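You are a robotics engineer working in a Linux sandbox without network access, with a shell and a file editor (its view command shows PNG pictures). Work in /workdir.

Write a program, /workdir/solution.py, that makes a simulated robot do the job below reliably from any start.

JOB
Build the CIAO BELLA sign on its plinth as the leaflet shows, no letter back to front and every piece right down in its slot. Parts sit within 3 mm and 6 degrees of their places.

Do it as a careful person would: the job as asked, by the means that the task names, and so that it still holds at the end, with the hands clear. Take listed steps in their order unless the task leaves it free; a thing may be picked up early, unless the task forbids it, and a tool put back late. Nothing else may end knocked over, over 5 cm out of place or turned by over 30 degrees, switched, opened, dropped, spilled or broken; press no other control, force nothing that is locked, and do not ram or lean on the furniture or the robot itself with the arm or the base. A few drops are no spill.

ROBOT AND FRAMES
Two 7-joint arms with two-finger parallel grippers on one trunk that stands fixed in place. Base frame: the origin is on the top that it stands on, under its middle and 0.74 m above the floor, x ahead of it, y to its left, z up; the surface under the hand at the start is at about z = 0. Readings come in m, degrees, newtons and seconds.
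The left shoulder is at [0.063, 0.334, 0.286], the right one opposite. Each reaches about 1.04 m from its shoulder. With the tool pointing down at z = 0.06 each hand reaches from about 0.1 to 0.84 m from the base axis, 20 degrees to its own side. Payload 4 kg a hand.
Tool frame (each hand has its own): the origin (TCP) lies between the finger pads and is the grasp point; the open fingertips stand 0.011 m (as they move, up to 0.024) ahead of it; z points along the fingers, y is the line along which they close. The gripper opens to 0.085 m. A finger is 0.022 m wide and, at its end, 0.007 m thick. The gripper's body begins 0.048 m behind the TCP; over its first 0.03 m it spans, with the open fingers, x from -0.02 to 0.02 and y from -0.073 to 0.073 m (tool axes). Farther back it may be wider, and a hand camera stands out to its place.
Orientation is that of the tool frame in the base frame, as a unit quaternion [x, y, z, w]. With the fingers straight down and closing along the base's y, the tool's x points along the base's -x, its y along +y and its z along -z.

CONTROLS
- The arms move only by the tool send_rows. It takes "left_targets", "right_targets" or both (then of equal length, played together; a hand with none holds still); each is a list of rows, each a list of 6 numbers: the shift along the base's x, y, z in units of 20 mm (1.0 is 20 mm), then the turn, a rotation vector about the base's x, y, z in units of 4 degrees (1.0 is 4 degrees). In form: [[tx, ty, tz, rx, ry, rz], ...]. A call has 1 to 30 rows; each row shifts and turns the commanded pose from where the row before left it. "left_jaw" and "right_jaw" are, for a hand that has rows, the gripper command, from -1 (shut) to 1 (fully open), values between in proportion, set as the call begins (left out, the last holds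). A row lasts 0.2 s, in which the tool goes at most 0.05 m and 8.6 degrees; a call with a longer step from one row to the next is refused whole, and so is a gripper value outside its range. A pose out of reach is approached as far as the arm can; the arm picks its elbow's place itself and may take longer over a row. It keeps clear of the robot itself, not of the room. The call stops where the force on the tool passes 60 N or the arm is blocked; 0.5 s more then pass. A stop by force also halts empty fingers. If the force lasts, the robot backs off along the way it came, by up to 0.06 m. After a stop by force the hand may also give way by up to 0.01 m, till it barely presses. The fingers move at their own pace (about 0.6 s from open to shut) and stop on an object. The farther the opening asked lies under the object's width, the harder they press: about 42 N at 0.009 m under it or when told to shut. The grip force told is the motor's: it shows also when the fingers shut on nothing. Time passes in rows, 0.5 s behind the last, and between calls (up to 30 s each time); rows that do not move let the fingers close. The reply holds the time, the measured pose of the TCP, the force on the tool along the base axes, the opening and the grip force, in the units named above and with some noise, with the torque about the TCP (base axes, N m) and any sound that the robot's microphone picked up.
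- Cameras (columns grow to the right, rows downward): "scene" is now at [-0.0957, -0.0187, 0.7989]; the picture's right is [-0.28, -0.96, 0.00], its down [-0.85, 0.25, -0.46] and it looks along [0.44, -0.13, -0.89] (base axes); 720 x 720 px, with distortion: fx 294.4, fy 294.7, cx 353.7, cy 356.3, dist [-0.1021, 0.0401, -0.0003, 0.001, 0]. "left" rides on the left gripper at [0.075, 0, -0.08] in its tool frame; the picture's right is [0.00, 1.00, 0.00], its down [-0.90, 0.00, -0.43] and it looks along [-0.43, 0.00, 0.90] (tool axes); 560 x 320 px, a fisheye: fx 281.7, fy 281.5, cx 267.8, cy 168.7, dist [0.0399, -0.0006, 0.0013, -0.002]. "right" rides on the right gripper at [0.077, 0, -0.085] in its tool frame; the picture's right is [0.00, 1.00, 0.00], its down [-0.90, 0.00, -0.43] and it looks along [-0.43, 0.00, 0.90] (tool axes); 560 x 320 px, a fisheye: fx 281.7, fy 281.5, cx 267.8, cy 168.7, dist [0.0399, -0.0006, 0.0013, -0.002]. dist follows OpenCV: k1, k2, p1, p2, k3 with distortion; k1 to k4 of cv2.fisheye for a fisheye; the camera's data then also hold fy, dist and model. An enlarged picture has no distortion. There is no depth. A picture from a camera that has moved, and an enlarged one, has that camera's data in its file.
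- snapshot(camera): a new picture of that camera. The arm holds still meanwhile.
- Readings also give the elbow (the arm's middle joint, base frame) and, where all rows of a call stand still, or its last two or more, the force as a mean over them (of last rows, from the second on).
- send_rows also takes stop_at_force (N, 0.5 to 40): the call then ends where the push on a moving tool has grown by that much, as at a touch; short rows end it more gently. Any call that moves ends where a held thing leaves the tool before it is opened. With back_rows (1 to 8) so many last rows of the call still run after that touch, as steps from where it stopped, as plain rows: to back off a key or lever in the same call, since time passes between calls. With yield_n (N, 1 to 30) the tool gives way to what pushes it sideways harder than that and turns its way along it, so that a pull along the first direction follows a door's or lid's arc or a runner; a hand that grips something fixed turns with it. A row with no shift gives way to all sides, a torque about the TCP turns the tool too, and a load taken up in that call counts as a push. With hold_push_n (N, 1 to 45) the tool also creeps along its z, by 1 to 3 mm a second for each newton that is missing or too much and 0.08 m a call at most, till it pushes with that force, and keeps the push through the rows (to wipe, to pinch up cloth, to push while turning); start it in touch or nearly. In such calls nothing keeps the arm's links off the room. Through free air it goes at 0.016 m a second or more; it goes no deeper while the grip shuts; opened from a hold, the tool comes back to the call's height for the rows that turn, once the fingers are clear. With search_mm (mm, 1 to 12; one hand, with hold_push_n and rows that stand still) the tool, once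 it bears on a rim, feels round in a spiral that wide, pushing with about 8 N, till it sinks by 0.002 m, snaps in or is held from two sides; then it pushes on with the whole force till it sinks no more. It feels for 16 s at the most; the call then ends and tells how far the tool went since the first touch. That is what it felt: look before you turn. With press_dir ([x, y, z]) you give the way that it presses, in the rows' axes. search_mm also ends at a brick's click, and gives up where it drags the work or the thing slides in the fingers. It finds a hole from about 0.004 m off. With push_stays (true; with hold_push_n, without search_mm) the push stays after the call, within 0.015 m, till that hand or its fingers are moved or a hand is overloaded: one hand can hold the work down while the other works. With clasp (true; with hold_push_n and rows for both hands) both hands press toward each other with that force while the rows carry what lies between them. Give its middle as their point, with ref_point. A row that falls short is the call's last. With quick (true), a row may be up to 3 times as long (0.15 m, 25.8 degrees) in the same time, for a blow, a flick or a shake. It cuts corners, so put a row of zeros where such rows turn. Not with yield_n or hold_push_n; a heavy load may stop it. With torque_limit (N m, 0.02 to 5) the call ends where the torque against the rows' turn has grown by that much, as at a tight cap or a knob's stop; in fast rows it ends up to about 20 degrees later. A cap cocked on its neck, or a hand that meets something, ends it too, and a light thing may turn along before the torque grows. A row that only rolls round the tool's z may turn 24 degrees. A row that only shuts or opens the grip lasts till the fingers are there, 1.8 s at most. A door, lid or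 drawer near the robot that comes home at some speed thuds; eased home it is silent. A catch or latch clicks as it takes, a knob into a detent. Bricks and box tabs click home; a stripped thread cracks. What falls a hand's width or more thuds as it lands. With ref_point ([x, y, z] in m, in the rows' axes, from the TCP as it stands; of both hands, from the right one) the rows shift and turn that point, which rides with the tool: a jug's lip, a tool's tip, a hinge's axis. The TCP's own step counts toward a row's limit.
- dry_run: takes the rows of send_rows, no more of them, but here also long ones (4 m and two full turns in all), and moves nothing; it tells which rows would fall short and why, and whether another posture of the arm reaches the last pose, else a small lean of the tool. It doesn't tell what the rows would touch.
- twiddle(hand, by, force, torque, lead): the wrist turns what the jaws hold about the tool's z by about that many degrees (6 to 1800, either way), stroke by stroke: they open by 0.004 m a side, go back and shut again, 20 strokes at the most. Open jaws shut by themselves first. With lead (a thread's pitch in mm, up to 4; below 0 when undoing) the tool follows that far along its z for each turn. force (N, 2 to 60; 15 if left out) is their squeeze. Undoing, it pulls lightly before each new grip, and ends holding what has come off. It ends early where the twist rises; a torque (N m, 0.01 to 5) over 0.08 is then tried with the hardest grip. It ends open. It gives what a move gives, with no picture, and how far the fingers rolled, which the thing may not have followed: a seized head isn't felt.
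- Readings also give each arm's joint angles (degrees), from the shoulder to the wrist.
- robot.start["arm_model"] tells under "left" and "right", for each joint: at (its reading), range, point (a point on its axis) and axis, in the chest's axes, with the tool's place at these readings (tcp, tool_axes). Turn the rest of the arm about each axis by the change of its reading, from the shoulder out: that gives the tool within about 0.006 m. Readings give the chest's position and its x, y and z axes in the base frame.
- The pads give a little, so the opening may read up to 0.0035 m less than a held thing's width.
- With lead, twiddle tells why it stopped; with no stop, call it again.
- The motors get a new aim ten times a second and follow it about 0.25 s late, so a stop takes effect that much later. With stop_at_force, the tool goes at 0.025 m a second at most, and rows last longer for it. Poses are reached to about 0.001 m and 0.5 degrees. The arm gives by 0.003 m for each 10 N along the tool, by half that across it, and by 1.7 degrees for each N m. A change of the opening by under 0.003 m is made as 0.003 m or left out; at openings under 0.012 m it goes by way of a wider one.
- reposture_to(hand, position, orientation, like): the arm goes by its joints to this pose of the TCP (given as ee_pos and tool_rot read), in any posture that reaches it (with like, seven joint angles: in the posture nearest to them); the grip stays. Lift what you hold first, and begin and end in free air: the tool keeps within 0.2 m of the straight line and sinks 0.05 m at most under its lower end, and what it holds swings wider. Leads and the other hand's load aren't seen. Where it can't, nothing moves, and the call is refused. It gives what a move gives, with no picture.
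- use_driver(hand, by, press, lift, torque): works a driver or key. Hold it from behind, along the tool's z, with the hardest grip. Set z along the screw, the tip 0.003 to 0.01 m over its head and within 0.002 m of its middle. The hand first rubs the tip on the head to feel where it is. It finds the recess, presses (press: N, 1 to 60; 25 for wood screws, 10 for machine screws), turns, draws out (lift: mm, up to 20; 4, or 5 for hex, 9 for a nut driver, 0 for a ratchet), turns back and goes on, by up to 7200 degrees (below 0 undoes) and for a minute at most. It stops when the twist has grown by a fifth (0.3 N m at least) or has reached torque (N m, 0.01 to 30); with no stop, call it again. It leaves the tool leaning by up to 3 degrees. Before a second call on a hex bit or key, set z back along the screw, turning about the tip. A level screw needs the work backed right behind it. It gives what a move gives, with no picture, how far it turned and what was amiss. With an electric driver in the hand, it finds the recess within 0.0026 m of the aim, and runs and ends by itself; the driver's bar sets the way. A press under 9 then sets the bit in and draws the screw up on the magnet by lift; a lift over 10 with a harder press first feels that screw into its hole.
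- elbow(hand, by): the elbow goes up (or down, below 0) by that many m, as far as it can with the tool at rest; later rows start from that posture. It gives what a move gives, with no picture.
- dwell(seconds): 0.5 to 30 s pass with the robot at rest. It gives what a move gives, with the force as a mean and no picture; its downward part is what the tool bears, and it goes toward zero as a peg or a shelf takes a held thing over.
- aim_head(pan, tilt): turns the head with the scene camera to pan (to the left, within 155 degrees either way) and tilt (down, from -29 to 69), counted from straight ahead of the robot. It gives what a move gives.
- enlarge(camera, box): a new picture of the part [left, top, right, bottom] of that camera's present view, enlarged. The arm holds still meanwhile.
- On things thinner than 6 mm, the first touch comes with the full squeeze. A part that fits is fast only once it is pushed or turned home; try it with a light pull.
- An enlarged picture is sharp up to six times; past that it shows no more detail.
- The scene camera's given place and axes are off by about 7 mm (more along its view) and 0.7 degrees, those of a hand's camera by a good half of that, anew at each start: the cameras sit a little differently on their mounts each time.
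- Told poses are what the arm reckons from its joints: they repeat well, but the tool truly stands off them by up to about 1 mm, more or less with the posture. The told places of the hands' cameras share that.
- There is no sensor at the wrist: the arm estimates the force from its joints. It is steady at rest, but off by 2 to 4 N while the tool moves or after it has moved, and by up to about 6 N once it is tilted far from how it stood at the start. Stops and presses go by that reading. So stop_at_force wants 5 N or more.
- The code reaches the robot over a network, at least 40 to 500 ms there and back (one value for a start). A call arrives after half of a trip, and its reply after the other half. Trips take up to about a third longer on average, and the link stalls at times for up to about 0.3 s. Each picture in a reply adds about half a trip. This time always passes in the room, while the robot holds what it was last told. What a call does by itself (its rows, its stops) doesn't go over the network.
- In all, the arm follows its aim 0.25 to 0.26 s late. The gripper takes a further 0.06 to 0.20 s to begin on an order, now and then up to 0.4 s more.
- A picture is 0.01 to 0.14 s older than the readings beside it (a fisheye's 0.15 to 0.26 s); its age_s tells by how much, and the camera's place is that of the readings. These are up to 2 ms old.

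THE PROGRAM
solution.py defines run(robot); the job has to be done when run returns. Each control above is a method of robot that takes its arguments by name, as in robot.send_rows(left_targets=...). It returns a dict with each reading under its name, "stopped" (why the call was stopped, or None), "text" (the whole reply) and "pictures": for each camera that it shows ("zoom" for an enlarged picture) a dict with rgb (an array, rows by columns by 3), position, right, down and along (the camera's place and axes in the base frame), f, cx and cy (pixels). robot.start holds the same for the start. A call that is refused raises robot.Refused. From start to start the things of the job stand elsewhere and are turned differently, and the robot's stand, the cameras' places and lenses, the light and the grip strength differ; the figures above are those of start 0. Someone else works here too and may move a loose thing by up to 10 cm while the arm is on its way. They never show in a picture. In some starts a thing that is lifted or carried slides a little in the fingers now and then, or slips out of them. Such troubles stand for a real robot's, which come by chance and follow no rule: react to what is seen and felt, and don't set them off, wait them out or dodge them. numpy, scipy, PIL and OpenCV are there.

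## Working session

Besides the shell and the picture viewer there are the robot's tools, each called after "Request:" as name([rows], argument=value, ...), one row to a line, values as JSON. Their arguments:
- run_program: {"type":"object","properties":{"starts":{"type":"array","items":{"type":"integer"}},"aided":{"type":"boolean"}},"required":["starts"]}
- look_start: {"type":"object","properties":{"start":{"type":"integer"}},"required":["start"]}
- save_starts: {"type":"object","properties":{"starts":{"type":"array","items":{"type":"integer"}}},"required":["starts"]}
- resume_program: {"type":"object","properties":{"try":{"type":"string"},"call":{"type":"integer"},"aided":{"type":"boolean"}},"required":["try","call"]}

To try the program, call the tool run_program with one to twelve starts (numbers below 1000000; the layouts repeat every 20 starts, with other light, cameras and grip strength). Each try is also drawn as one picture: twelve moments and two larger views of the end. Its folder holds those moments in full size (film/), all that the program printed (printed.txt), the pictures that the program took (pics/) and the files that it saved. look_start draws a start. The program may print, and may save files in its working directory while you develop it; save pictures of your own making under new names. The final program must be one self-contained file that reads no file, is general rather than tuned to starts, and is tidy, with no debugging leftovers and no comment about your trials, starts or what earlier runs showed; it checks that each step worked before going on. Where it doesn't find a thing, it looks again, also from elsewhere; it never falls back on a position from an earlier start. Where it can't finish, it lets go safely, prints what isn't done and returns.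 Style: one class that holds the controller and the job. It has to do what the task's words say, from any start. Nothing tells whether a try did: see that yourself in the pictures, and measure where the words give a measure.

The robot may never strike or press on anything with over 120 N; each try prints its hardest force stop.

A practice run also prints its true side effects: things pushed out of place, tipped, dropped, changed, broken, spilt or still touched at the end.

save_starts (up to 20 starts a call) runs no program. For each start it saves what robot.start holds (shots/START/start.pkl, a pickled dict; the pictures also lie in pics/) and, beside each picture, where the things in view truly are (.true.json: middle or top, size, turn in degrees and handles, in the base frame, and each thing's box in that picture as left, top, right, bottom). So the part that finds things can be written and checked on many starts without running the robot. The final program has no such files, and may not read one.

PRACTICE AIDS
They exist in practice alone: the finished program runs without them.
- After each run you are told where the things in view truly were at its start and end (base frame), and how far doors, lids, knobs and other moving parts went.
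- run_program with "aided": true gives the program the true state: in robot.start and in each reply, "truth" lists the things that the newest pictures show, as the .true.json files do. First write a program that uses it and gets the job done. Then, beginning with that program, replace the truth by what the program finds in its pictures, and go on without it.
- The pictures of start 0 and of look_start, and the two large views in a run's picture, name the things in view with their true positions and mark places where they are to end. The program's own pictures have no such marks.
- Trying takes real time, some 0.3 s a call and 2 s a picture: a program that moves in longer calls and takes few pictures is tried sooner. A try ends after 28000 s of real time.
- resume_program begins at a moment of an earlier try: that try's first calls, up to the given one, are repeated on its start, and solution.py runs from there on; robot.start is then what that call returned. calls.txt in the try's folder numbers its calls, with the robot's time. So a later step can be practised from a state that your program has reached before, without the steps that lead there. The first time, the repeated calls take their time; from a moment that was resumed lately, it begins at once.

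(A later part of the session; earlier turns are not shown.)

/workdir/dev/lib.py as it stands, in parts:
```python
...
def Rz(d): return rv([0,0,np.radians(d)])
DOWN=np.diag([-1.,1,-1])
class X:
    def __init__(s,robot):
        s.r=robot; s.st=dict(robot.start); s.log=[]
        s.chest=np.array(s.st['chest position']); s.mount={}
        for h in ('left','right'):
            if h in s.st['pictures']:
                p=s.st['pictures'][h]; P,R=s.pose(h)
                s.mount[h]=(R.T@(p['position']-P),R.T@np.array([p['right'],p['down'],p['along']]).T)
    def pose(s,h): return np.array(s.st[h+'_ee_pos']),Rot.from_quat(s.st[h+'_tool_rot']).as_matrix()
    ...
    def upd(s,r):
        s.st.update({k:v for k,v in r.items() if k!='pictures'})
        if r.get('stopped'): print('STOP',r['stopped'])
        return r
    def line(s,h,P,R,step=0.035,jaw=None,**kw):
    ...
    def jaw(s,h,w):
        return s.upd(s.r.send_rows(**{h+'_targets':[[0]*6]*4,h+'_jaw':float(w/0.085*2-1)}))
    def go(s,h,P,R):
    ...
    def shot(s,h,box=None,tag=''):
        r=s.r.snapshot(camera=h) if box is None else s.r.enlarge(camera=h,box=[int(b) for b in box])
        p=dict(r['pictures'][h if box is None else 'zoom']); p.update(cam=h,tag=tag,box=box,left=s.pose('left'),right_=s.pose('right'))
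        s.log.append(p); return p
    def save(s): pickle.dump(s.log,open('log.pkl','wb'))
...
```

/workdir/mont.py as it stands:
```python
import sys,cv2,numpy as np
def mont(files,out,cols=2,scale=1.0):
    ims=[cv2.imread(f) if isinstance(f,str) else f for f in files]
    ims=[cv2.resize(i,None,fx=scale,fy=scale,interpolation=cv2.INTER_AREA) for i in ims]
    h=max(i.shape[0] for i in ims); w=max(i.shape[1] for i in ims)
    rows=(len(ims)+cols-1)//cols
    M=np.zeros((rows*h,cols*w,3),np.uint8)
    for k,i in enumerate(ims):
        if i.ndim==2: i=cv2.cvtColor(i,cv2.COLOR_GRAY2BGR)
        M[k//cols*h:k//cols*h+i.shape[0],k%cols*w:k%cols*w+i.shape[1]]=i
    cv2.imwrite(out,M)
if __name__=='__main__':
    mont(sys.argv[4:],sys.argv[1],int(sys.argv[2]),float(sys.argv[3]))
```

Request:
run_program(starts=[9])

```text
start 9: the program ran to its end; ended at 152 s after 71 calls; force stops 0; side effects: none; picture: runs/005_start9/film.png
truly, at the start (base frame, m): pink b letter middle [0.315, -0.385, 0.046], turned -86.0 degrees; pink e letter middle [0.304, 0.219, 0.046], turned 88.0 degrees; pink l letter middle [0.385, -0.312, 0.046], turned -86.0 degrees; pink l letter middle [0.382, 0.284, 0.046], turned 88.0 degrees; pink a letter middle [0.394, -0.447, 0.046], turned -86.0 degrees; wooden lemon middle [0.517, -0.519, 0.036], turned -147.0 degrees; blue c letter middle [0.379, 0.216, 0.046], turned 88.0 degrees; blue i letter middle [0.31, -0.317, 0.046], turned -86.0 degrees; blue a letter middle [0.309, 0.355, 0.046], turned -92.0 degrees; blue o letter middle [0.307, 0.287, 0.046], turned -92.0 degrees; wooden lemon middle [0.114, 0.142, 0.036], turned -32.0 degrees; leaflet middle [0.574, -0.027, 0.133], turned -97.0 degrees; slotted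 letter holder middle [0.352, -0.382, 0.011], turned -86.0 degrees; stepped sign plinth middle [0.308, -0.06, 0.046], turned -90.0 degrees; slotted letter holder middle [0.344, 0.285, 0.011], turned -92.0 degrees
truly, at the end (base frame, m): pink b letter middle [0.315, -0.385, 0.046], turned -86.0 degrees; pink e letter middle [0.304, 0.219, 0.046], turned 88.0 degrees; pink l letter middle [0.385, -0.312, 0.046], turned -86.0 degrees; pink l letter middle [0.382, 0.284, 0.046], turned 88.0 degrees; pink a letter middle [0.394, -0.447, 0.046], turned -86.0 degrees; wooden lemon middle [0.517, -0.519, 0.036], turned -147.0 degrees; blue c letter middle [0.379, 0.216, 0.046], turned 88.0 degrees; blue i letter middle [0.31, -0.317, 0.046], turned -86.0 degrees; blue a letter middle [0.309, 0.355, 0.046], turned -92.0 degrees; blue o letter middle [0.307, 0.287, 0.046], turned -92.0 degrees; wooden lemon middle [0.114, 0.142, 0.036], turned -32.0 degrees; slotted letter holder middle [0.344, 0.285, 0.011], turned -92.0 degrees; slotted letter holder middle [0.352, -0.382, 0.011], turned -86.0 degrees; leaflet middle [0.574, -0.027, 0.133], turned -97.0 degrees; stepped sign plinth middle [0.308, -0.06, 0.046], turned -90.0 degrees; square yellow bottle middle [0.369, -0.935, 0.05], turned -82.0 degrees
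ere; nothing moved
refused right [ 0.276 -0.005  0.274] [56. 13.  0. 98. -0. 69. 64.] it found no way there; nothing moved
refused right [0.308 0.004 0.274] [53. 16. -0. 93. -0. 70. 37.] it found no way there; nothing moved
go right dt 5.4 err [-0.1  0.5 -0.2] 0.41 dq [10.3 -0.4  9.6  0.3  0.6 -0.  -0.5] q [ -14.   -2.    0.  100.    0.   81. -166.] fk [-0.3 -0.2  0.5]
go left dt 3.9 err [-0.1 -0.1 -0.8] 0.37 dq [ 0.6 -0.1  1.1  0.2 -0.6 -0.2  0.7] q [ -8.  21.   0. 103.  -1.  71.  -2.] fk [-0.1  0.   0.3]
go left dt 1.7 err [ 0.1 -0.3 -0.2] 0.12 dq [-1.1  0.  -1.5 -0.1  0.5 -0.1 -0.6] q [  2.  21.   0. 104.  -3.  70. -10.] fk [0.4 0.3 0.3]
go left dt 1.7 err [ 0.1 -0.1 -0.2] 0.15 dq [-1.1  0.  -1.6 -0.   0.5 -0.  -0.6] q [ 11.  21.  -0. 103.  -6.  70. -19.] fk [-0.4 -0.1  0.3]
go left dt 1.9 err [-0.1  0.1 -0.2] 0.17 dq [ 0.5 -0.   1.   0.  -0.5  0.1  0.6] q [  2.  29.   0.  89.  -3.  76. -11.] fk [-0.3 -0.1  0.4]
go left dt 1.6 err [-0.3 -0.2  0.1] 0.12 dq [-0.3 -0.1 -0.5  0.   0.3  0.  -0.3] q [ 10.  30.   0.  88.  -5.  76. -18.] fk [-0.3  0.2  0.2]
no ik left [0.35 0.35 0.35]
go right dt 9.8 err [0.3 0.1 0.1] 0.25 dq [-0.1 -0.  -0.2 -0.1  0.2  0.1 -0.4] q [ -2.  21.   0. 103.  -2.  70.  -7.] fk [-0.5 -0.3  0.3]
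go right dt 1.6 err [-0.2 -0.3 -0.3] 0.20 dq [ 0.1 -0.   0.3  0.  -0.1  0.  -0. ] q [-12.  23.  -0. 101.   0.  71.   1.] fk [-0.3 -0.5  0.2]
go right dt 2.6 err [ 0.5 -0.1 -0.4] 0.25 dq [ 0.2  0.1  0.2 -0.  -0.   0.1 -0.2] q [-1. 30.  0. 89. -2. 76. -8.] fk [-0.8  0.1  0.2]
go right dt 2.7 err [0.7 0.6 0.3] 0.25 dq [ 0.7  0.   1.  -0.  -0.4  0.1  0.1] q [-17.  33.  -0.  82.   2.  79.   6.] fk [-1.   0.1 -0.3]
go right dt 9.7 err [ 0.7  0.  -0.2] 0.28 dq [ 5.7  0.1  5.7  0.  -0.   0.2  0.1] q [ -23.    0.    0.   98.    0.   81. -157.] fk [-0.7  0.1 -0.2]
go right dt 12.5 err [0.6 0.8 0. ] 0.28 dq [-1.2  0.1 -1.7 -0.   1.   0.7 -1.4] q [  5.  20.  -0. 126.  57.  31.  69.] fk [-0.7 -0.9 -0.1]
go right dt 4.9 err [ 0.2  0.4 -0.2] 0.10 dq [-1.7  0.1 -2.6 -0.   1.5  0.1 -1.6] q [-17.  25.  -0.  99.   4.  52. 138.] fk [-0.4 -0.2  0.3]
go right dt 9.4 err [0.3 0.4 0.1] 0.23 dq [ 0.9 -0.2  2.   0.3 -1.4  0.   0.9] q [-30.  50.   0.  56.  -7.  87. -26.] fk [-0.8  0.5 -0. ]
go right dt 3.6 err [0.1 0.3 0.2] 0.28 dq [ 0.1 -0.1 -0.   0.2  0.1 -0.2 -0.1] q [-16.  24.   0. 102.  14.  44. -51.] fk [-0.4  0.1 -0. ]
go right dt 4.6 err [-0.1  0.7  0.4] 0.29 dq [ 2.2 -0.3  3.   0.2 -1.5  0.   1.5] q [ -30.   27.   -0.   95.   -5.   55. -114.] fk [-0.1 -0.4  0.6]
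```

```bash
cd /workdir; ls runs/005_start9; head -40 runs/005_start9/printed.txt | cut -c1-220; python3 -c "
import pickle,mont
L=pickle.load(open('runs/005_start9/log.pkl','rb'))
print([(i,p['tag'],p['cam'],p['rgb'].shape[:2]) for i,p in enumerate(L)])
mont.mont([p['rgb'][...,::-1] for p in L if p['tag'] in('letter','lemon')],'pics/a.png',4,0.7)
mont.mont([p['rgb'][...,::-1] for p in L if p['tag'] in('plinth',)],'pics/b.png',3,0.8)
"
```

```text
calls.txt
film
film.png
log.pkl
pics
printed.txt
solution.py
{'left': (array([ 0.0767,  0.0002, -0.0842]), array([[ 1.400e-03, -9.038e-01, -4.279e-01],
       [ 1.000e+00,  9.000e-04,  1.400e-03],
       [-8.000e-04, -4.279e-01,  9.038e-01]])), 'right': (array([ 7.62310947e-02, -5.26310947e-05, -8.45526311e-02]), array([[ 2.09859560e-03, -9.03856386e-01, -4.27990884e-01],
       [ 9.99997801e-01,  1.60685639e-03,  1.55779088e-03],
       [-7.02198596e-04, -4.27993144e-01,  9.03857791e-01]]))}
no ik left [0.35 0.35 0.35]
go right dt 16.5 err [-0.2 -0.4  0. ] 0.28 dq [14.7 -0.4 14.7  0.4  0.2  0.   0.2] q [ -23.    0.    0.   98.    0.   81. -157.] fk [-0.3 -0.2  0.1]
go left dt 2.7 err [ 0.2  0.3 -0.2] 0.34 dq [ 0.2  0.1  0.2 -0.1  0.   0.3 -0.2] q [ 64.  19.   0.  90.  -0.  71. 116.] fk [-0.2  0.5 -0.2]
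{'f': 396.4, 'cx': 275.0, 'cy': 290.9, 'rgb': (560, 560, 3)}
no ik left [ 0.276 -0.005  0.274]
go left dt 15.4 err [-0.5 -0.4 -0.3] 0.31 dq [ 0.8  0.1  0.8 -0.1 -0.3  0.3  0.4] q [  53.   16.    0.   94.    0.   70. -143.] fk [-0.9  0.2  0.1]
{'f': 396.4, 'cx': 275.0, 'cy': 290.9, 'rgb': (560, 560, 3)}
go left dt 4.2 err [-0.1  0.1 -0. ] 0.21 dq [-0.3  0.1 -0.5 -0.1  0.3  0.2 -0.4] q [ 50.  21.  -0.  86.   0.  73. -95.] fk [-0.3  0.5 -0.1]
{'f': 396.4, 'cx': 275.0, 'cy': 290.9, 'rgb': (560, 560, 3)}
go left dt 9.1 err [ 0.   0.2 -0.4] 0.29 dq [-1.6  0.2 -2.9 -0.1  1.6  0.1 -1.5] q [64. 27. -0. 78. -0. 75. 56.] fk [-0.2 -0.2  0. ]
{'f': 396.4, 'cx': 275.0, 'cy': 290.9, 'rgb': (560, 560, 3)}
go left dt 3.0 err [-0.5 -0.2 -0.1] 0.25 dq [-0.1  0.  -0.3 -0.1  0.2  0.   0.1] q [61. 30. -0. 73. -0. 77. 29.] fk [-0.2 -0.3  0.2]
{'f': 396.4, 'cx': 275.0, 'cy': 290.9, 'rgb': (560, 560, 3)}
no ik left [0.35 0.3  0.35]
refused right [ 0.244 -0.06   0.274] [ 55.   5.  -0. 108.  -0.  68. 125.] it found no way there; nothing moved
refused right [ 0.276 -0.115  0.274] [  45.    2.   -0.  111.    0.   67. -165.] it found no way there; nothing moved
refused right [ 0.308 -0.124  0.274] [  40.    5.    0.  108.    0.   67. -130.] it found no way there; nothing moved
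refused right [ 0.353 -0.105  0.274] [ 38.  11.  -0. 101.   0.  68. -83.] it found no way there; nothing moved
refused right [ 0.276 -0.005  0.274] [56. 13.  0. 98. -0. 69. 64.] it found no way there; nothing moved
refused right [0.308 0.004 0.274] [53. 16. -0. 93. -0. 70. 37.] it found no way there; nothing moved
go right dt 5.4 err [-0.1  0.5 -0.2] 0.41 dq [10.3 -0.4  9.6  0.3  0.6 -0.  -0.5] q [ -14.   -2.    0.  100.    0.   81. -166.] fk [-0.3 -0.2  0.5]
go left dt 3.9 err [-0.1 -0.1 -0.8] 0.37 dq [ 0.6 -0.1  1.1  0.2 -0.6 -0.2  0.7] q [ -8.  21.   0. 103.  -1.  71.  -2.] fk [-0.1  0.   0.3]
go left dt 1.7 err [ 0.1 -0.3 -0.2] 0.12 dq [-1.1  0.  -1.5 -0.1  0.5 -0.1 -0.6] q [  2.  21.   0. 104.  -3.  70. -10.] fk [0.4 0.3 0.3]
go left dt 1.7 err [ 0.1 -0.1 -0.2] 0.15 dq [-1.1  0.  -1.6 -0.   0.5 -0.  -0.6] q [ 11.  21.  -0. 103.  -6.  70. -19.] fk [-0.4 -0.1  0.3]
go left dt 1.9 err [-0.1  0.1 -0.2] 0.17 dq [ 0.5 -0.   1.   0.  -0.5  0.1  0.6] q [  2.  29.   0.  89.  -3.  76. -11.] fk [-0.3 -0.1  0.4]
go left dt 1.6 err [-0.3 -0.2  0.1] 0.12 dq [-0.3 -0.1 -0.5  0.   0.3  0.  -0.3] q [ 10.  30.   0.  88.  -5.  76. -18.] fk [-0.3  0.2  0.2]
no ik left [0.35 0.35 0.35]
go right dt 9.8 err [0.3 0.1 0.1] 0.25 dq [-0.1 -0.  -0.2 -0.1  0.2  0.1 -0.4] q [ -2.  21.   0. 103.  -2.  70.  -7.] fk [-0.5 -0.3  0.3]
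go right dt 1.6 err [-0.2 -0.3 -0.3] 0.20 dq [ 0.1 -0.   0.3  0.  -0.1  0.  -0. ] q [-12.  23.  -0. 101.   0.  71.   1.] fk [-0.3 -0.5  0.2]
go right dt 2.6 err [ 0.5 -0.1 -0.4] 0.25 dq [ 0.2  0.1  0.2 -0.  -0.   0.1 -0.2] q [-1. 30.  0. 89. -2. 76. -8.] fk [-0.8  0.1  0.2]
go right dt 2.7 err [0.7 0.6 0.3] 0.25 dq [ 0.7  0.   1.  -0.  -0.4  0.1  0.1] q [-17.  33.  -0.  82.   2.  79.   6.] fk [-1.   0.1 -0.3]
go right dt 9.7 err [ 0.7  0.  -0.2] 0.28 dq [ 5.7  0.1  5.7  0.  -0.   0.2  0.1] q [ -23.    0.    0.   98.    0.   81. -157.] fk [-0.7  0.1 -0.2]
go right dt 12.5 err [0.6 0.8 0. ] 0.28 dq [-1.2  0.1 -1.7 -0.   1.   0.7 -1.4] q [  5.  20.  -0. 126.  57.  31.  69.] fk [-0.7 -0.9 -0.1]
go right dt 4.9 err [ 0.2  0.4 -0.2] 0.10 dq [-1.7  0.1 -2.6 -0.   1.5  0.1 -1.6] q [-17.  25.  -0.  99.   4.  52. 138.] fk [-0.4 -0.2  0.3]
go right dt 9.4 err [0.3 0.4 0.1] 0.23 dq [ 0.9 -0.2  2.   0.3 -1.4  0.   0.9] q [-30.  50.   0.  56.  -7.  87. -26.] fk [-0.8  0.5 -0. ]
[(0, 'plinth', 'left', (320, 560)), (1, 'plinthz', 'left', (560, 560)), (2, 'plinth', 'left', (320, 560)), (3, 'plinthz', 'left', (560, 560)), (4, 'plinth', 'left', (320, 560)), (5, 'plinthz', 'left', (560, 560)), (6, 'plinth', 'left', (320, 560)), (7, 'plinthz', 'left', (560, 560)), (8, 'plinth', 'left', (320, 560)), (9, 'plinthz', 'left', (560, 560)), (10, 'letter', 'left', (560, 560)), (11, 'letter', 'left', (560, 560)), (12, 'letter', 'left', (560, 560)), (13, 'letter', 'left', (560, 560)), (14, 'letter', 'left', (560, 560)), (15, 'letter', 'right', (560, 560)), (16, 'letter', 'right', (560, 560)), (17, 'letter', 'right', (560, 560)), (18, 'letter', 'right', (560, 560)), (19, 'lemon', 'right', (560, 560)), (20, 'lemon', 'right', (560, 560)), (21, 'lemon', 'right', (560, 560)), (22, 'lemon', 'right', (560, 560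)), (23, 'lemon', 'right', (560, 560))]
```

View /workdir/pics/a.png

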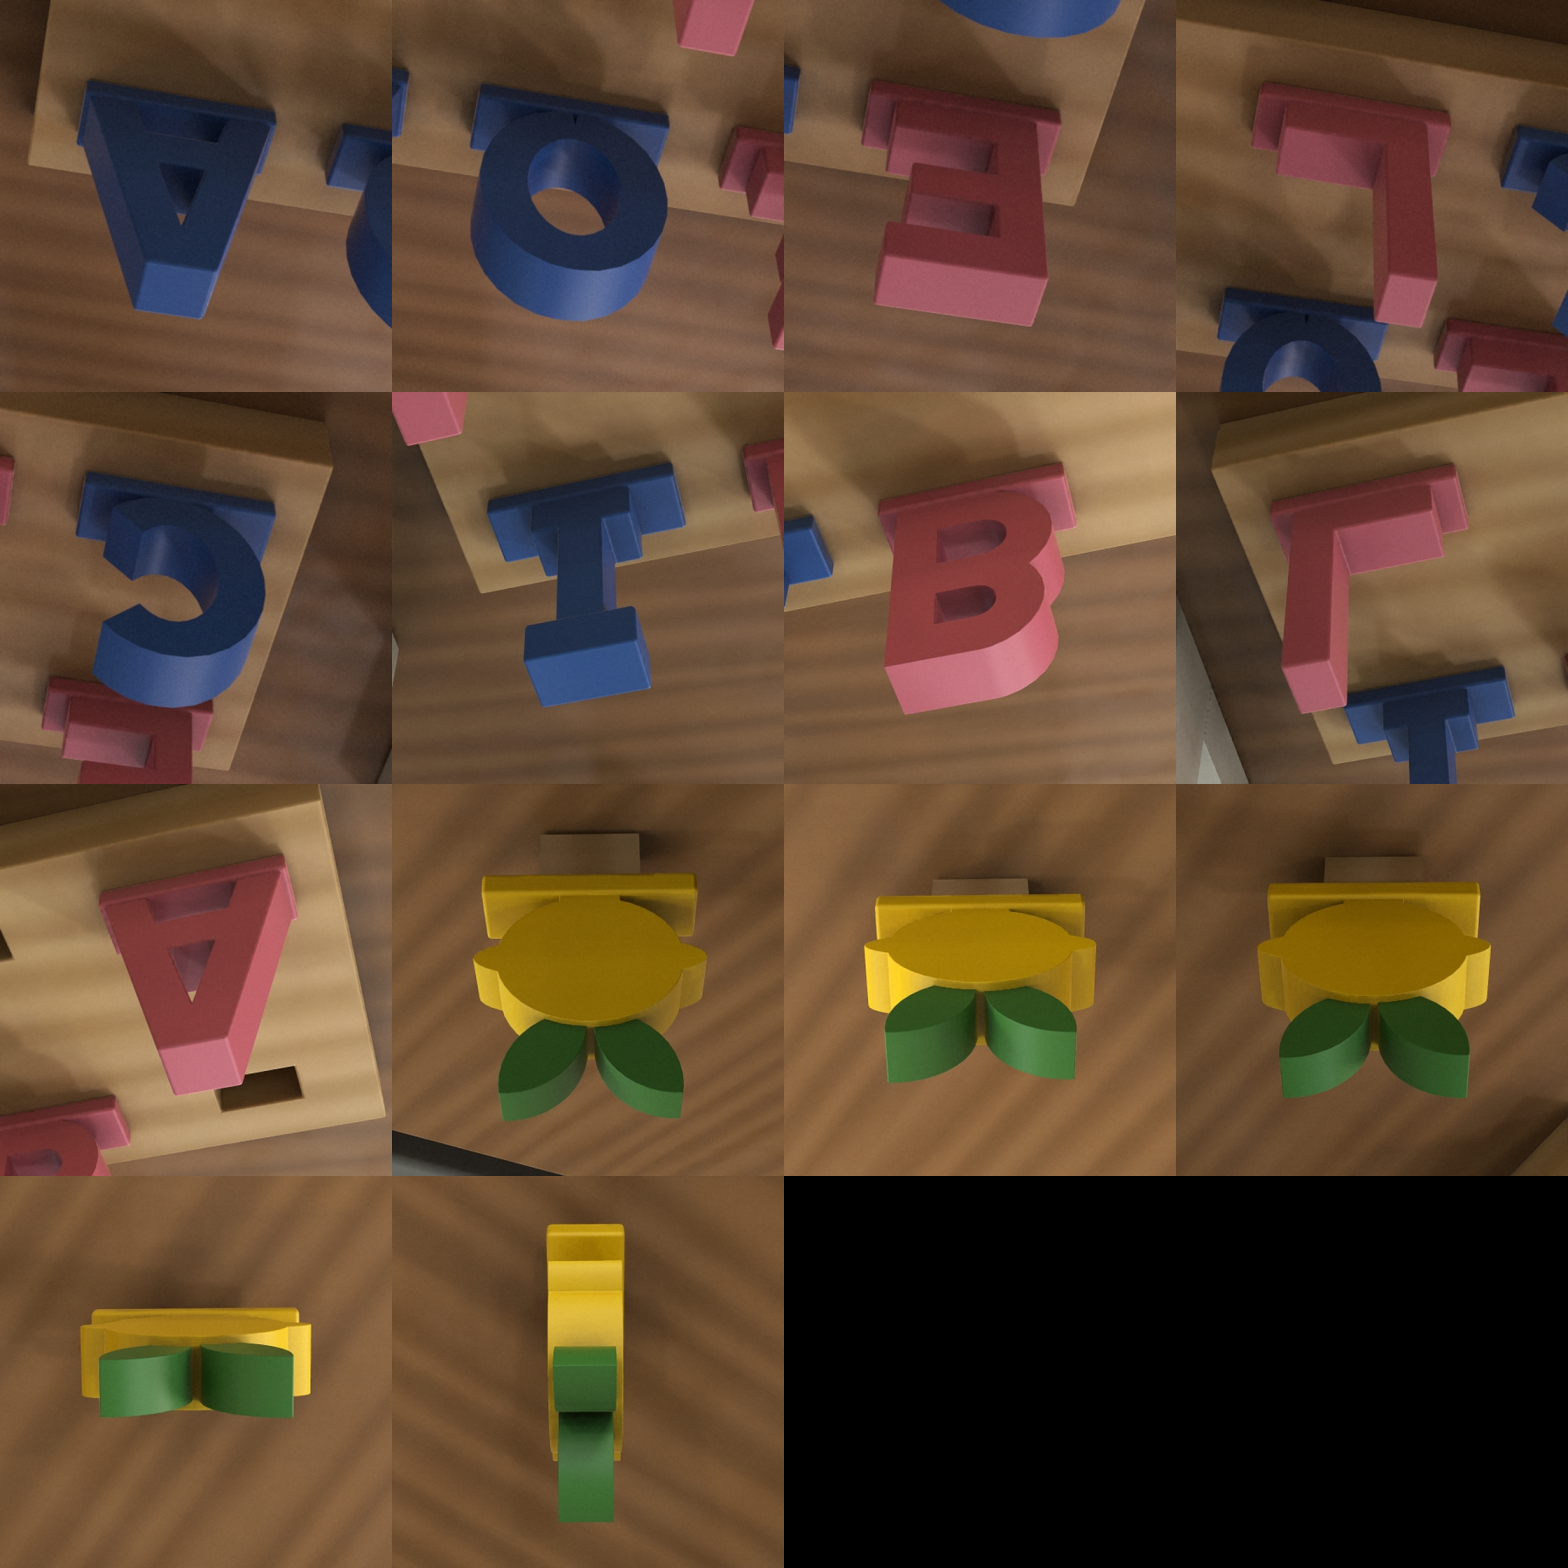

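View /workdir/pics/b.png

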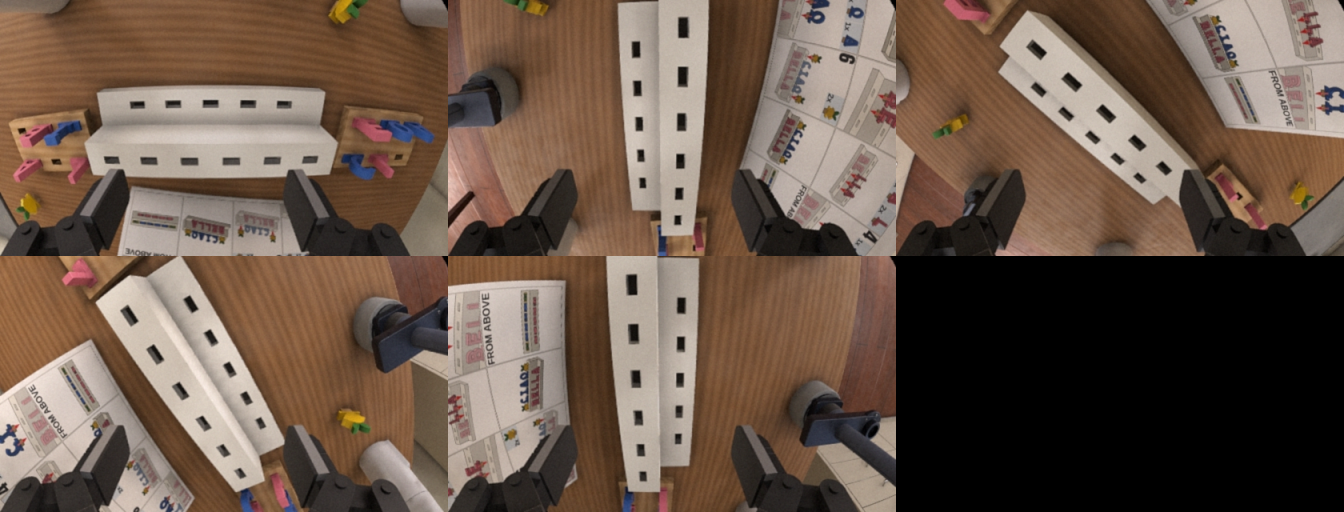

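```bash
cd /workdir; cat > dev/cal1.py <<'E'
import pickle,numpy as np,cv2,sys
sys.path.insert(0,'/workdir')
from mont import mont
from scipy.spatial.transform import Rotation as Rot
from scipy.optimize import least_squares
from scipy.ndimage import map_coordinates,gaussian_filter1d
rv=lambda v:Rot.from_rotvec(v).as_matrix()
def cam(p,d):
    R=np.array([p['right'],p['down'],p['along']]).T; u,_,v=np.linalg.svd(R);R=u@v
    return p['position']+R@d[:3],R@rv(d[3:6])
def proj(p,d,X):
    t,R=cam(p,d); c=(X-t)@R
    return c[:,:2]/c[:,2:]*p['f']+[p['cx'],p['cy']]
names='x y yaw hl ut ul pitch sl sw ustep'.split()
def model(g):
    x,y,yaw,hl,ut,ul,pitch,sl,sw,ustep=g
    A=[];B=[];K=[]
    def rect(x0,x1,y0,y1,z,n,kind,sides=(0,1,2,3)):
        c=np.array([[x0,y0,z],[x1,y0,z],[x1,y1,z],[x0,y1,z]])
        for i in sides:
            a,b=c[i],c[(i+1)%4]
            for f in np.linspace(.2,.8,n) if kind==0 else np.linspace(.05,.95,n): A.append(a+(b-a)*f);B.append((b-a)/np.linalg.norm(b-a));K.append(kind)
    for i in range(6): rect(ut-sw/2,ut+sw/2,(i-2.5)*pitch-sl/2,(i-2.5)*pitch+sl/2,.092,3,0)
    for i in range(5): rect(ul-sw/2,ul+sw/2,(i-2)*pitch-sl/2,(i-2)*pitch+sl/2,hl,3,0)
    rect(ustep,.057,-.185,.185,.092,12,1)
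    rect(-.057,ustep,-.185,.185,hl,12,1,(0,2,3))
    R=rv([0,0,yaw]);return np.array(A)@R.T+[x,y,0],np.array(B)@R.T,np.array(K)
if __name__=='__main__':
    L=pickle.load(open('runs/005_start9/log.pkl','rb'))
    V=[p for p in L if p['tag']=='plinthz']
    g=np.array([.308,-.06,0,.028,.0285,-.0285,.058,.025,.012,0]);d=np.zeros(6)
    for rng in (14,10,6,4,3,2,2):
        obs=[];ims=[]
        A,B,K=model(g)
        for p in V:
            a=proj(p,d,A);t=proj(p,d,A+B*1e-3)-a;t/=np.linalg.norm(t,axis=1)[:,None];n=np.c_[t[:,1],-t[:,0]]
            s=np.arange(-rng-2,rng+2.01,.25)
            pts=a[:,None]+n[:,None]*s[:,None]
            I=map_coordinates(p['rgb'][...,2].astype(float),[pts[...,1],pts[...,0]],order=1,mode='nearest')
            G=gaussian_filter1d(I,3,axis=1,order=1)*4*np.where(K==0,-1,1)[:,None]
            G[:,:8]=0;G[:,-8:]=0
            j=G.argmax(1);ok=(G.max(1)>6)&(a>5).all(1)&(a<555).all(1)&(j>8)&(j<len(s)-9)&(I.max(1)>110)
            q=a+n*s[j][:,None];obs.append((p,ok,q,n))
            im=p['rgb'][...,::-1].copy()
            for u,o in zip(a,ok): cv2.circle(im,tuple(int(round(v)) for v in u),1,(0,255,0) if o else (0,0,255),-1)
            ims.append(im)
        def res(z):
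            A=model(z[:10])[0]
            return np.concatenate([((proj(p,z[10:],A)-q)*n).sum(1)[ok] for p,ok,q,n in obs])
        o=least_squares(res,np.r_[g,d],loss='cauchy',f_scale=rng/4,x_scale=1e-3)
        g,d=o.x[:10],o.x[10:];print(rng,len(o.fun),np.median(np.abs(o.fun)).round(2),dict(zip(names,(g*1e3).round(2).tolist())),(d*1e3).round(2))
    mont(ims[:4],'pics/a.png',2,1)
    np.save('dev/d_left9.npy',d)
E
python3 dev/cal1.py
```

```text
14 883 0.23 {'x': 306.76, 'y': -59.06, 'yaw': 200.34, 'hl': 26.11, 'ut': 29.27, 'ul': -32.87, 'pitch': 57.96, 'sl': 24.37, 'sw': 12.38, 'ustep': 0.32} [ -22.83    4.78    4.31    2.75   87.62 -178.13]
10 1020 0.19 {'x': 306.8, 'y': -59.04, 'yaw': 151.14, 'hl': 26.01, 'ut': 29.18, 'ul': -32.98, 'pitch': 57.96, 'sl': 24.41, 'sw': 12.35, 'ustep': 0.59} [ -16.09    3.8     3.9     2.62   66.51 -133.8 ]
6 1005 0.21 {'x': 306.93, 'y': -59.02, 'yaw': 114.07, 'hl': 26.05, 'ut': 29.06, 'ul': -33.11, 'pitch': 57.96, 'sl': 24.39, 'sw': 12.36, 'ustep': 0.56} [ -11.12    3.4     3.64    2.81   50.89 -100.11]
4 1011 0.24 {'x': 306.92, 'y': -59.02, 'yaw': 107.64, 'hl': 26.05, 'ut': 29.08, 'ul': -33.11, 'pitch': 57.96, 'sl': 24.41, 'sw': 12.36, 'ustep': 0.68} [-10.23   3.39   3.6    2.96  48.13 -94.25]
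3 1008 0.24 {'x': 306.95, 'y': -59.02, 'yaw': 101.77, 'hl': 26.06, 'ut': 29.06, 'ul': -33.13, 'pitch': 57.96, 'sl': 24.41, 'sw': 12.37, 'ustep': 0.77} [ -9.39   3.37   3.57   3.04  45.54 -88.95]
2 999 0.23 {'x': 306.98, 'y': -59.01, 'yaw': 96.31, 'hl': 26.07, 'ut': 29.04, 'ul': -33.17, 'pitch': 57.96, 'sl': 24.41, 'sw': 12.37, 'ustep': 0.87} [ -8.62   3.35   3.55   3.15  43.17 -83.95]
2 999 0.24 {'x': 306.99, 'y': -59.01, 'yaw': 97.54, 'hl': 26.08, 'ut': 29.02, 'ul': -33.18, 'pitch': 57.96, 'sl': 24.42, 'sw': 12.37, 'ustep': 0.87} [ -8.8    3.36   3.54   3.13  43.74 -85.09]
```

View /workdir/pics/a.png

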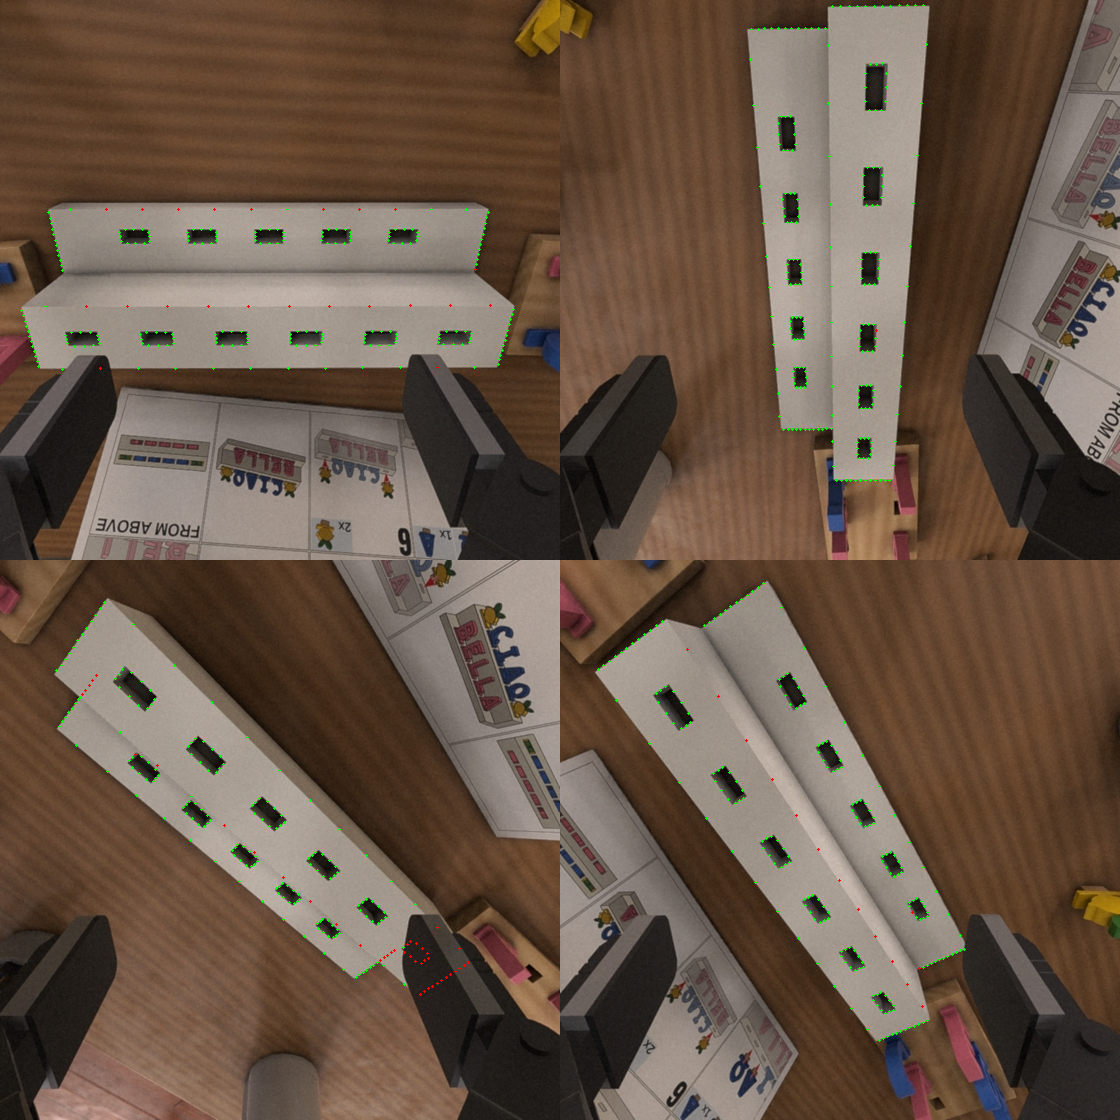

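```bash
cd /workdir
cat > dev/rect.py <<'E'
from cal1 import *
L=pickle.load(open('runs/005_start9/log.pkl','rb'))
# left calibration with yaw fixed
import cal1
dl=np.array([4.3,3.4,3.5,3.1,0.5,0])*1e-3
P=[(10,.309,.355,-92),(11,.307,.287,-92),(12,.304,.219,88),(13,.382,.284,88),(14,.379,.216,88),(15,.31,-.317,-86),(16,.315,-.385,-86),(17,.385,-.312,-86),(18,.394,-.447,-86),(19,.517,-.519,-147)]
ims=[]
for i,x,y,yaw in P:
    p=L[i];d=dl if p['cam']=='left' else np.zeros(6)
    R=rv([0,0,np.radians(yaw)]);z0=.006 if i<19 else 0
    side=np.sign((p['position']-[x,y,0])@R[:,1])
    u,w=np.meshgrid(np.arange(-35,35,1/7),np.arange(88,-4,-1/7))
    X=(np.c_[u.ravel(),0*u.ravel()+side*8.5,w.ravel()]*1e-3)@R.T+[x,y,z0]
    a=proj(p,d,X).astype(np.float32).reshape(*u.shape,2)
    im=cv2.remap(p['rgb'][...,::-1],a,None,cv2.INTER_CUBIC)
    im=(255*(im/255.)**.6).astype(np.uint8)
    for k in range(-30,31,10):
        for m in range(0,81,10): cv2.circle(im,(int((k+35)*7),int((88-m)*7)),2,(255,255,255) if k else (0,0,0),-1)
    ims.append(im)
mont([ims[i] for i in (0,1,2,3,4,5,6,9)],'pics/a.png',4,1)
E
python3 dev/rect.py
```

```text
(no output)
```

View /workdir/pics/a.png

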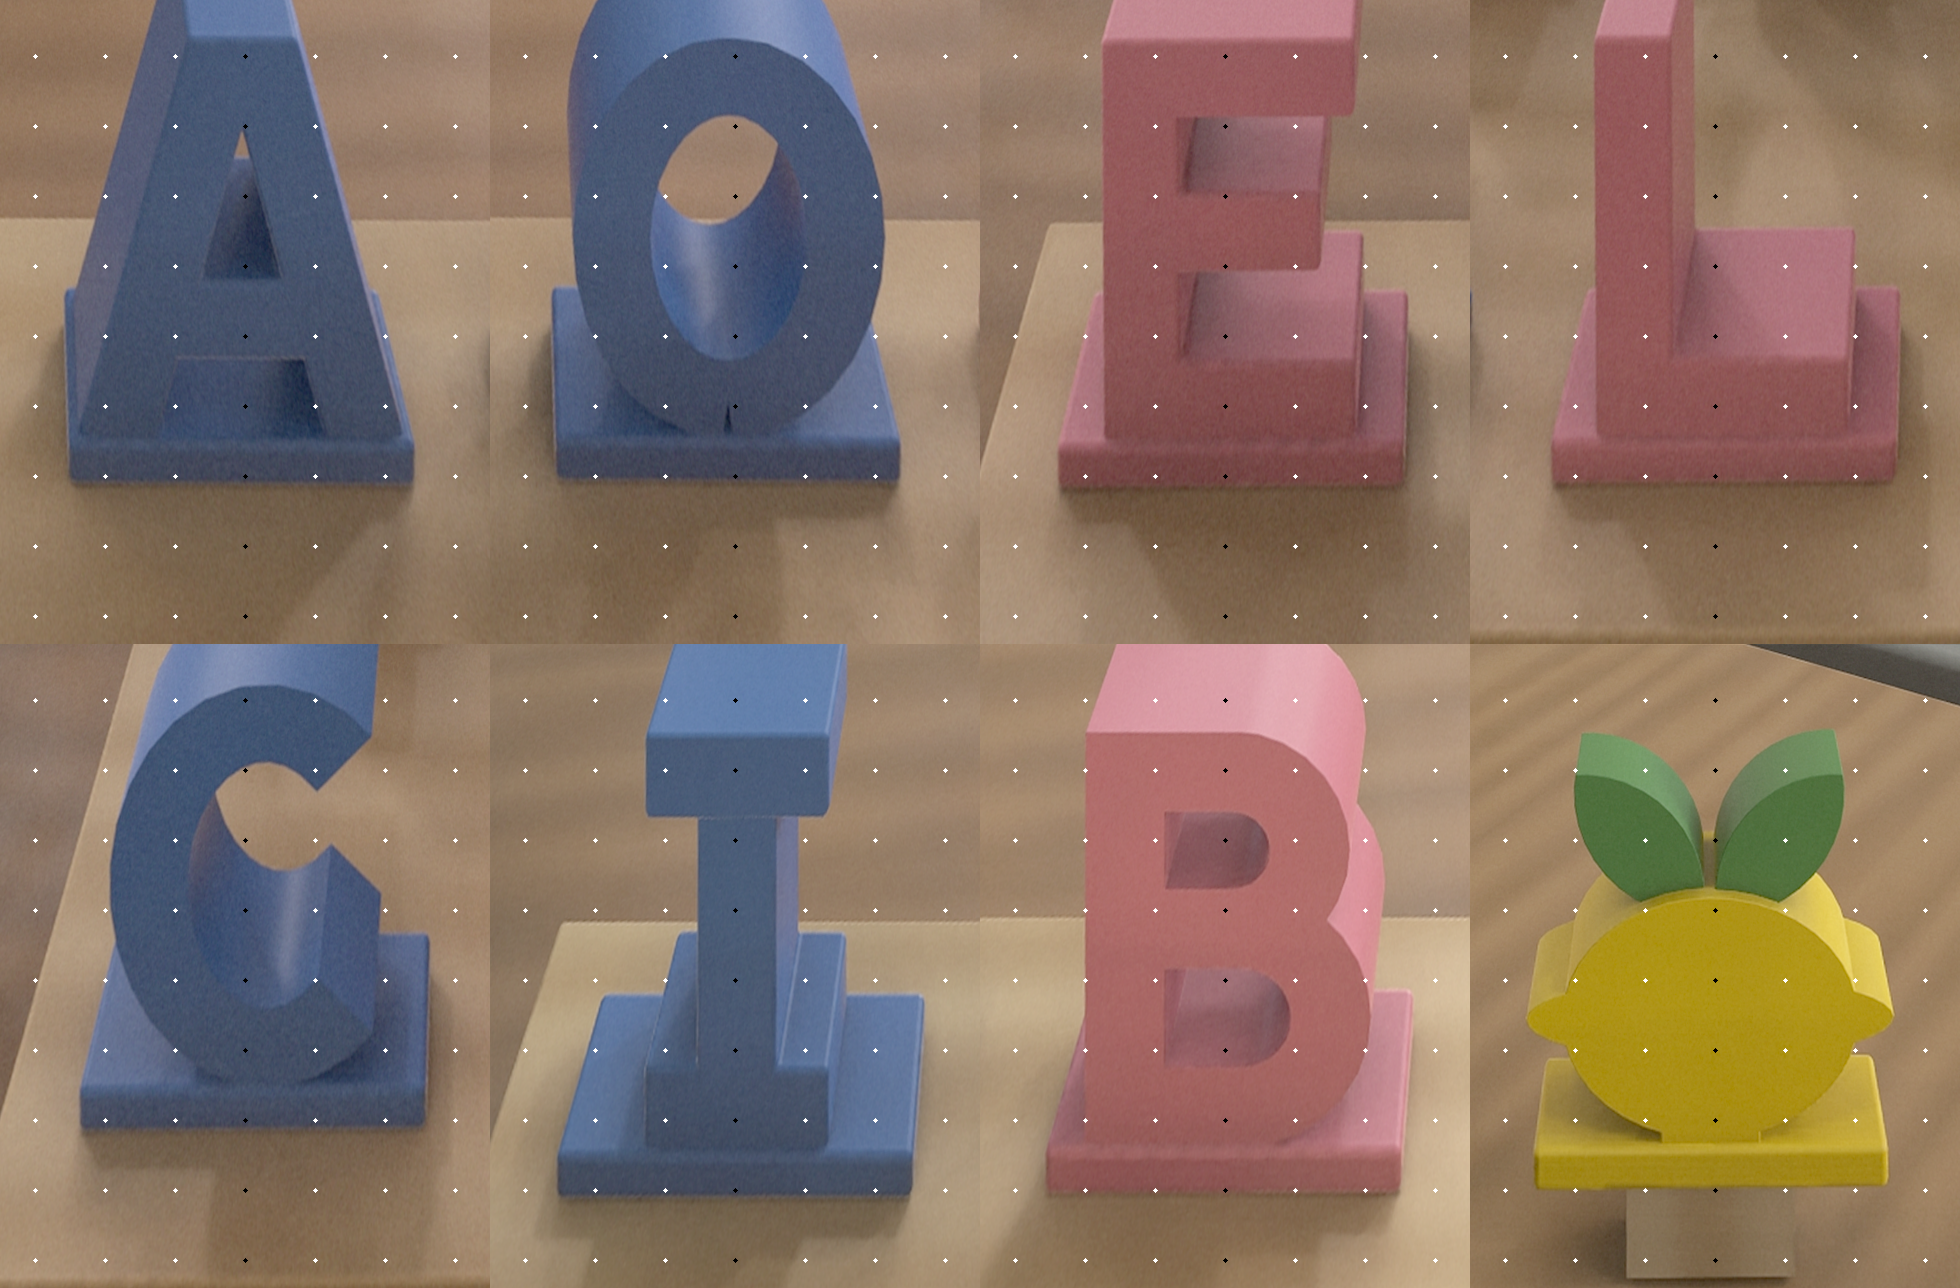

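```bash
cd /workdir; cat > dev/e2.py <<'E'
def run(robot):
    x=X(robot); T0=time.time()
    def T(m): print('  [%s real %.1f sim %.1f]'%(m,time.time()-T0,x.st['clock']))
    def rep(h,m):
        p,R=x.pose(h); print(m,p.round(4),x.q(h),'F',x.st[h+'_ft_force'],'M',x.st[h+'_wrist_torque'],'w',x.st[h+'_gripper_width'],x.st[h+'_finger_force']);T(m)
    h='left'
    c=x.st['pictures']['scene']['position']; P=np.array([.38,.05,.38]); v=c-P; v/=np.linalg.norm(v)
    z=np.array([0,-1.,0]); z-=v*(z@v); z/=np.linalg.norm(z)
    def box(P,r):
        p=x.st['pictures']['scene'];k=np.array([p['right'],p['down'],p['along']])@(P-p['position']);u=k[:2]/k[2]*p['f']+[p['cx'],p['cy']]
        return [u[0]-r,u[1]-r,u[0]+r,u[1]+r]
    x.line('right',[.42,-.45,.33],DOWN);rep('right','away')
    for R in (np.array([-v,np.cross(z,-v),z]).T,np.array([np.cross(v,z),v,z]).T):
        if x.go(h,P,R):
            T('go')
            for w in (.085,.04,.02):
                x.jaw(h,w); T('jaw'); x.shot('scene',box(P-z*.07,85),tag='grip%.3f'%w); T('shot')
    x.jaw(h,.085)
    x.go(h,[.40,.36,.28],DOWN@Rz(90).T)
    h='right'
    R=Rz(-86)@DOWN
    x.go(h,[.315,-.385+.005,.16],R);rep(h,'pre')
    x.jaw(h,.04)
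    x.shot(h,tag='pre'); x.shot(h,[200,90,340,230],tag='prez')
    x.line(h,[.315,-.385+.005,.082],R);rep(h,'down')
    x.shot(h,[170,60,370,260],tag='atz')
    x.jaw(h,0);rep(h,'shut')
    x.shot(h,[170,60,370,260],tag='shutz')
    x.line(h,[.315,-.385+.005,.20],R);rep(h,'lift')
    x.shot(h,[170,60,370,260],tag='liftz')
    R=Rz(-90)@DOWN
    x.line(h,[.275,.056+.005,.20],R);rep(h,'over')
    x.line(h,[.275,.056+.005,.13],R);rep(h,'hover')
    x.shot(h,tag='hover');x.shot(h,[170,60,370,260],tag='hoverz')
    x.line(h,[.275+.002,.056+.005+.001,.106],R);rep(h,'near')
    x.shot(h,[170,60,370,260],tag='nearz')
    o=x.line(h,[.275+.002,.056+.005+.001,.08],R,step=.003,stop_at_force=6);rep(h,'touch');print(o['text'])
    o=x.upd(robot.send_rows(right_targets=[[0]*6]*5,hold_push_n=12,search_mm=4));rep(h,'search');print(o['text'][:300],o['text'][-400:])
    x.shot(h,[170,60,370,260],tag='inz')
    x.jaw(h,.028);rep(h,'open')
    x.line(h,x.pose(h)[0]+[0,0,.08],R);rep(h,'up')
    x.shot(h,[170,60,370,260],tag='afterz')
    x.save()
E
cat dev/lib.py dev/e2.py > solution.py
```

```text
(no output)
```

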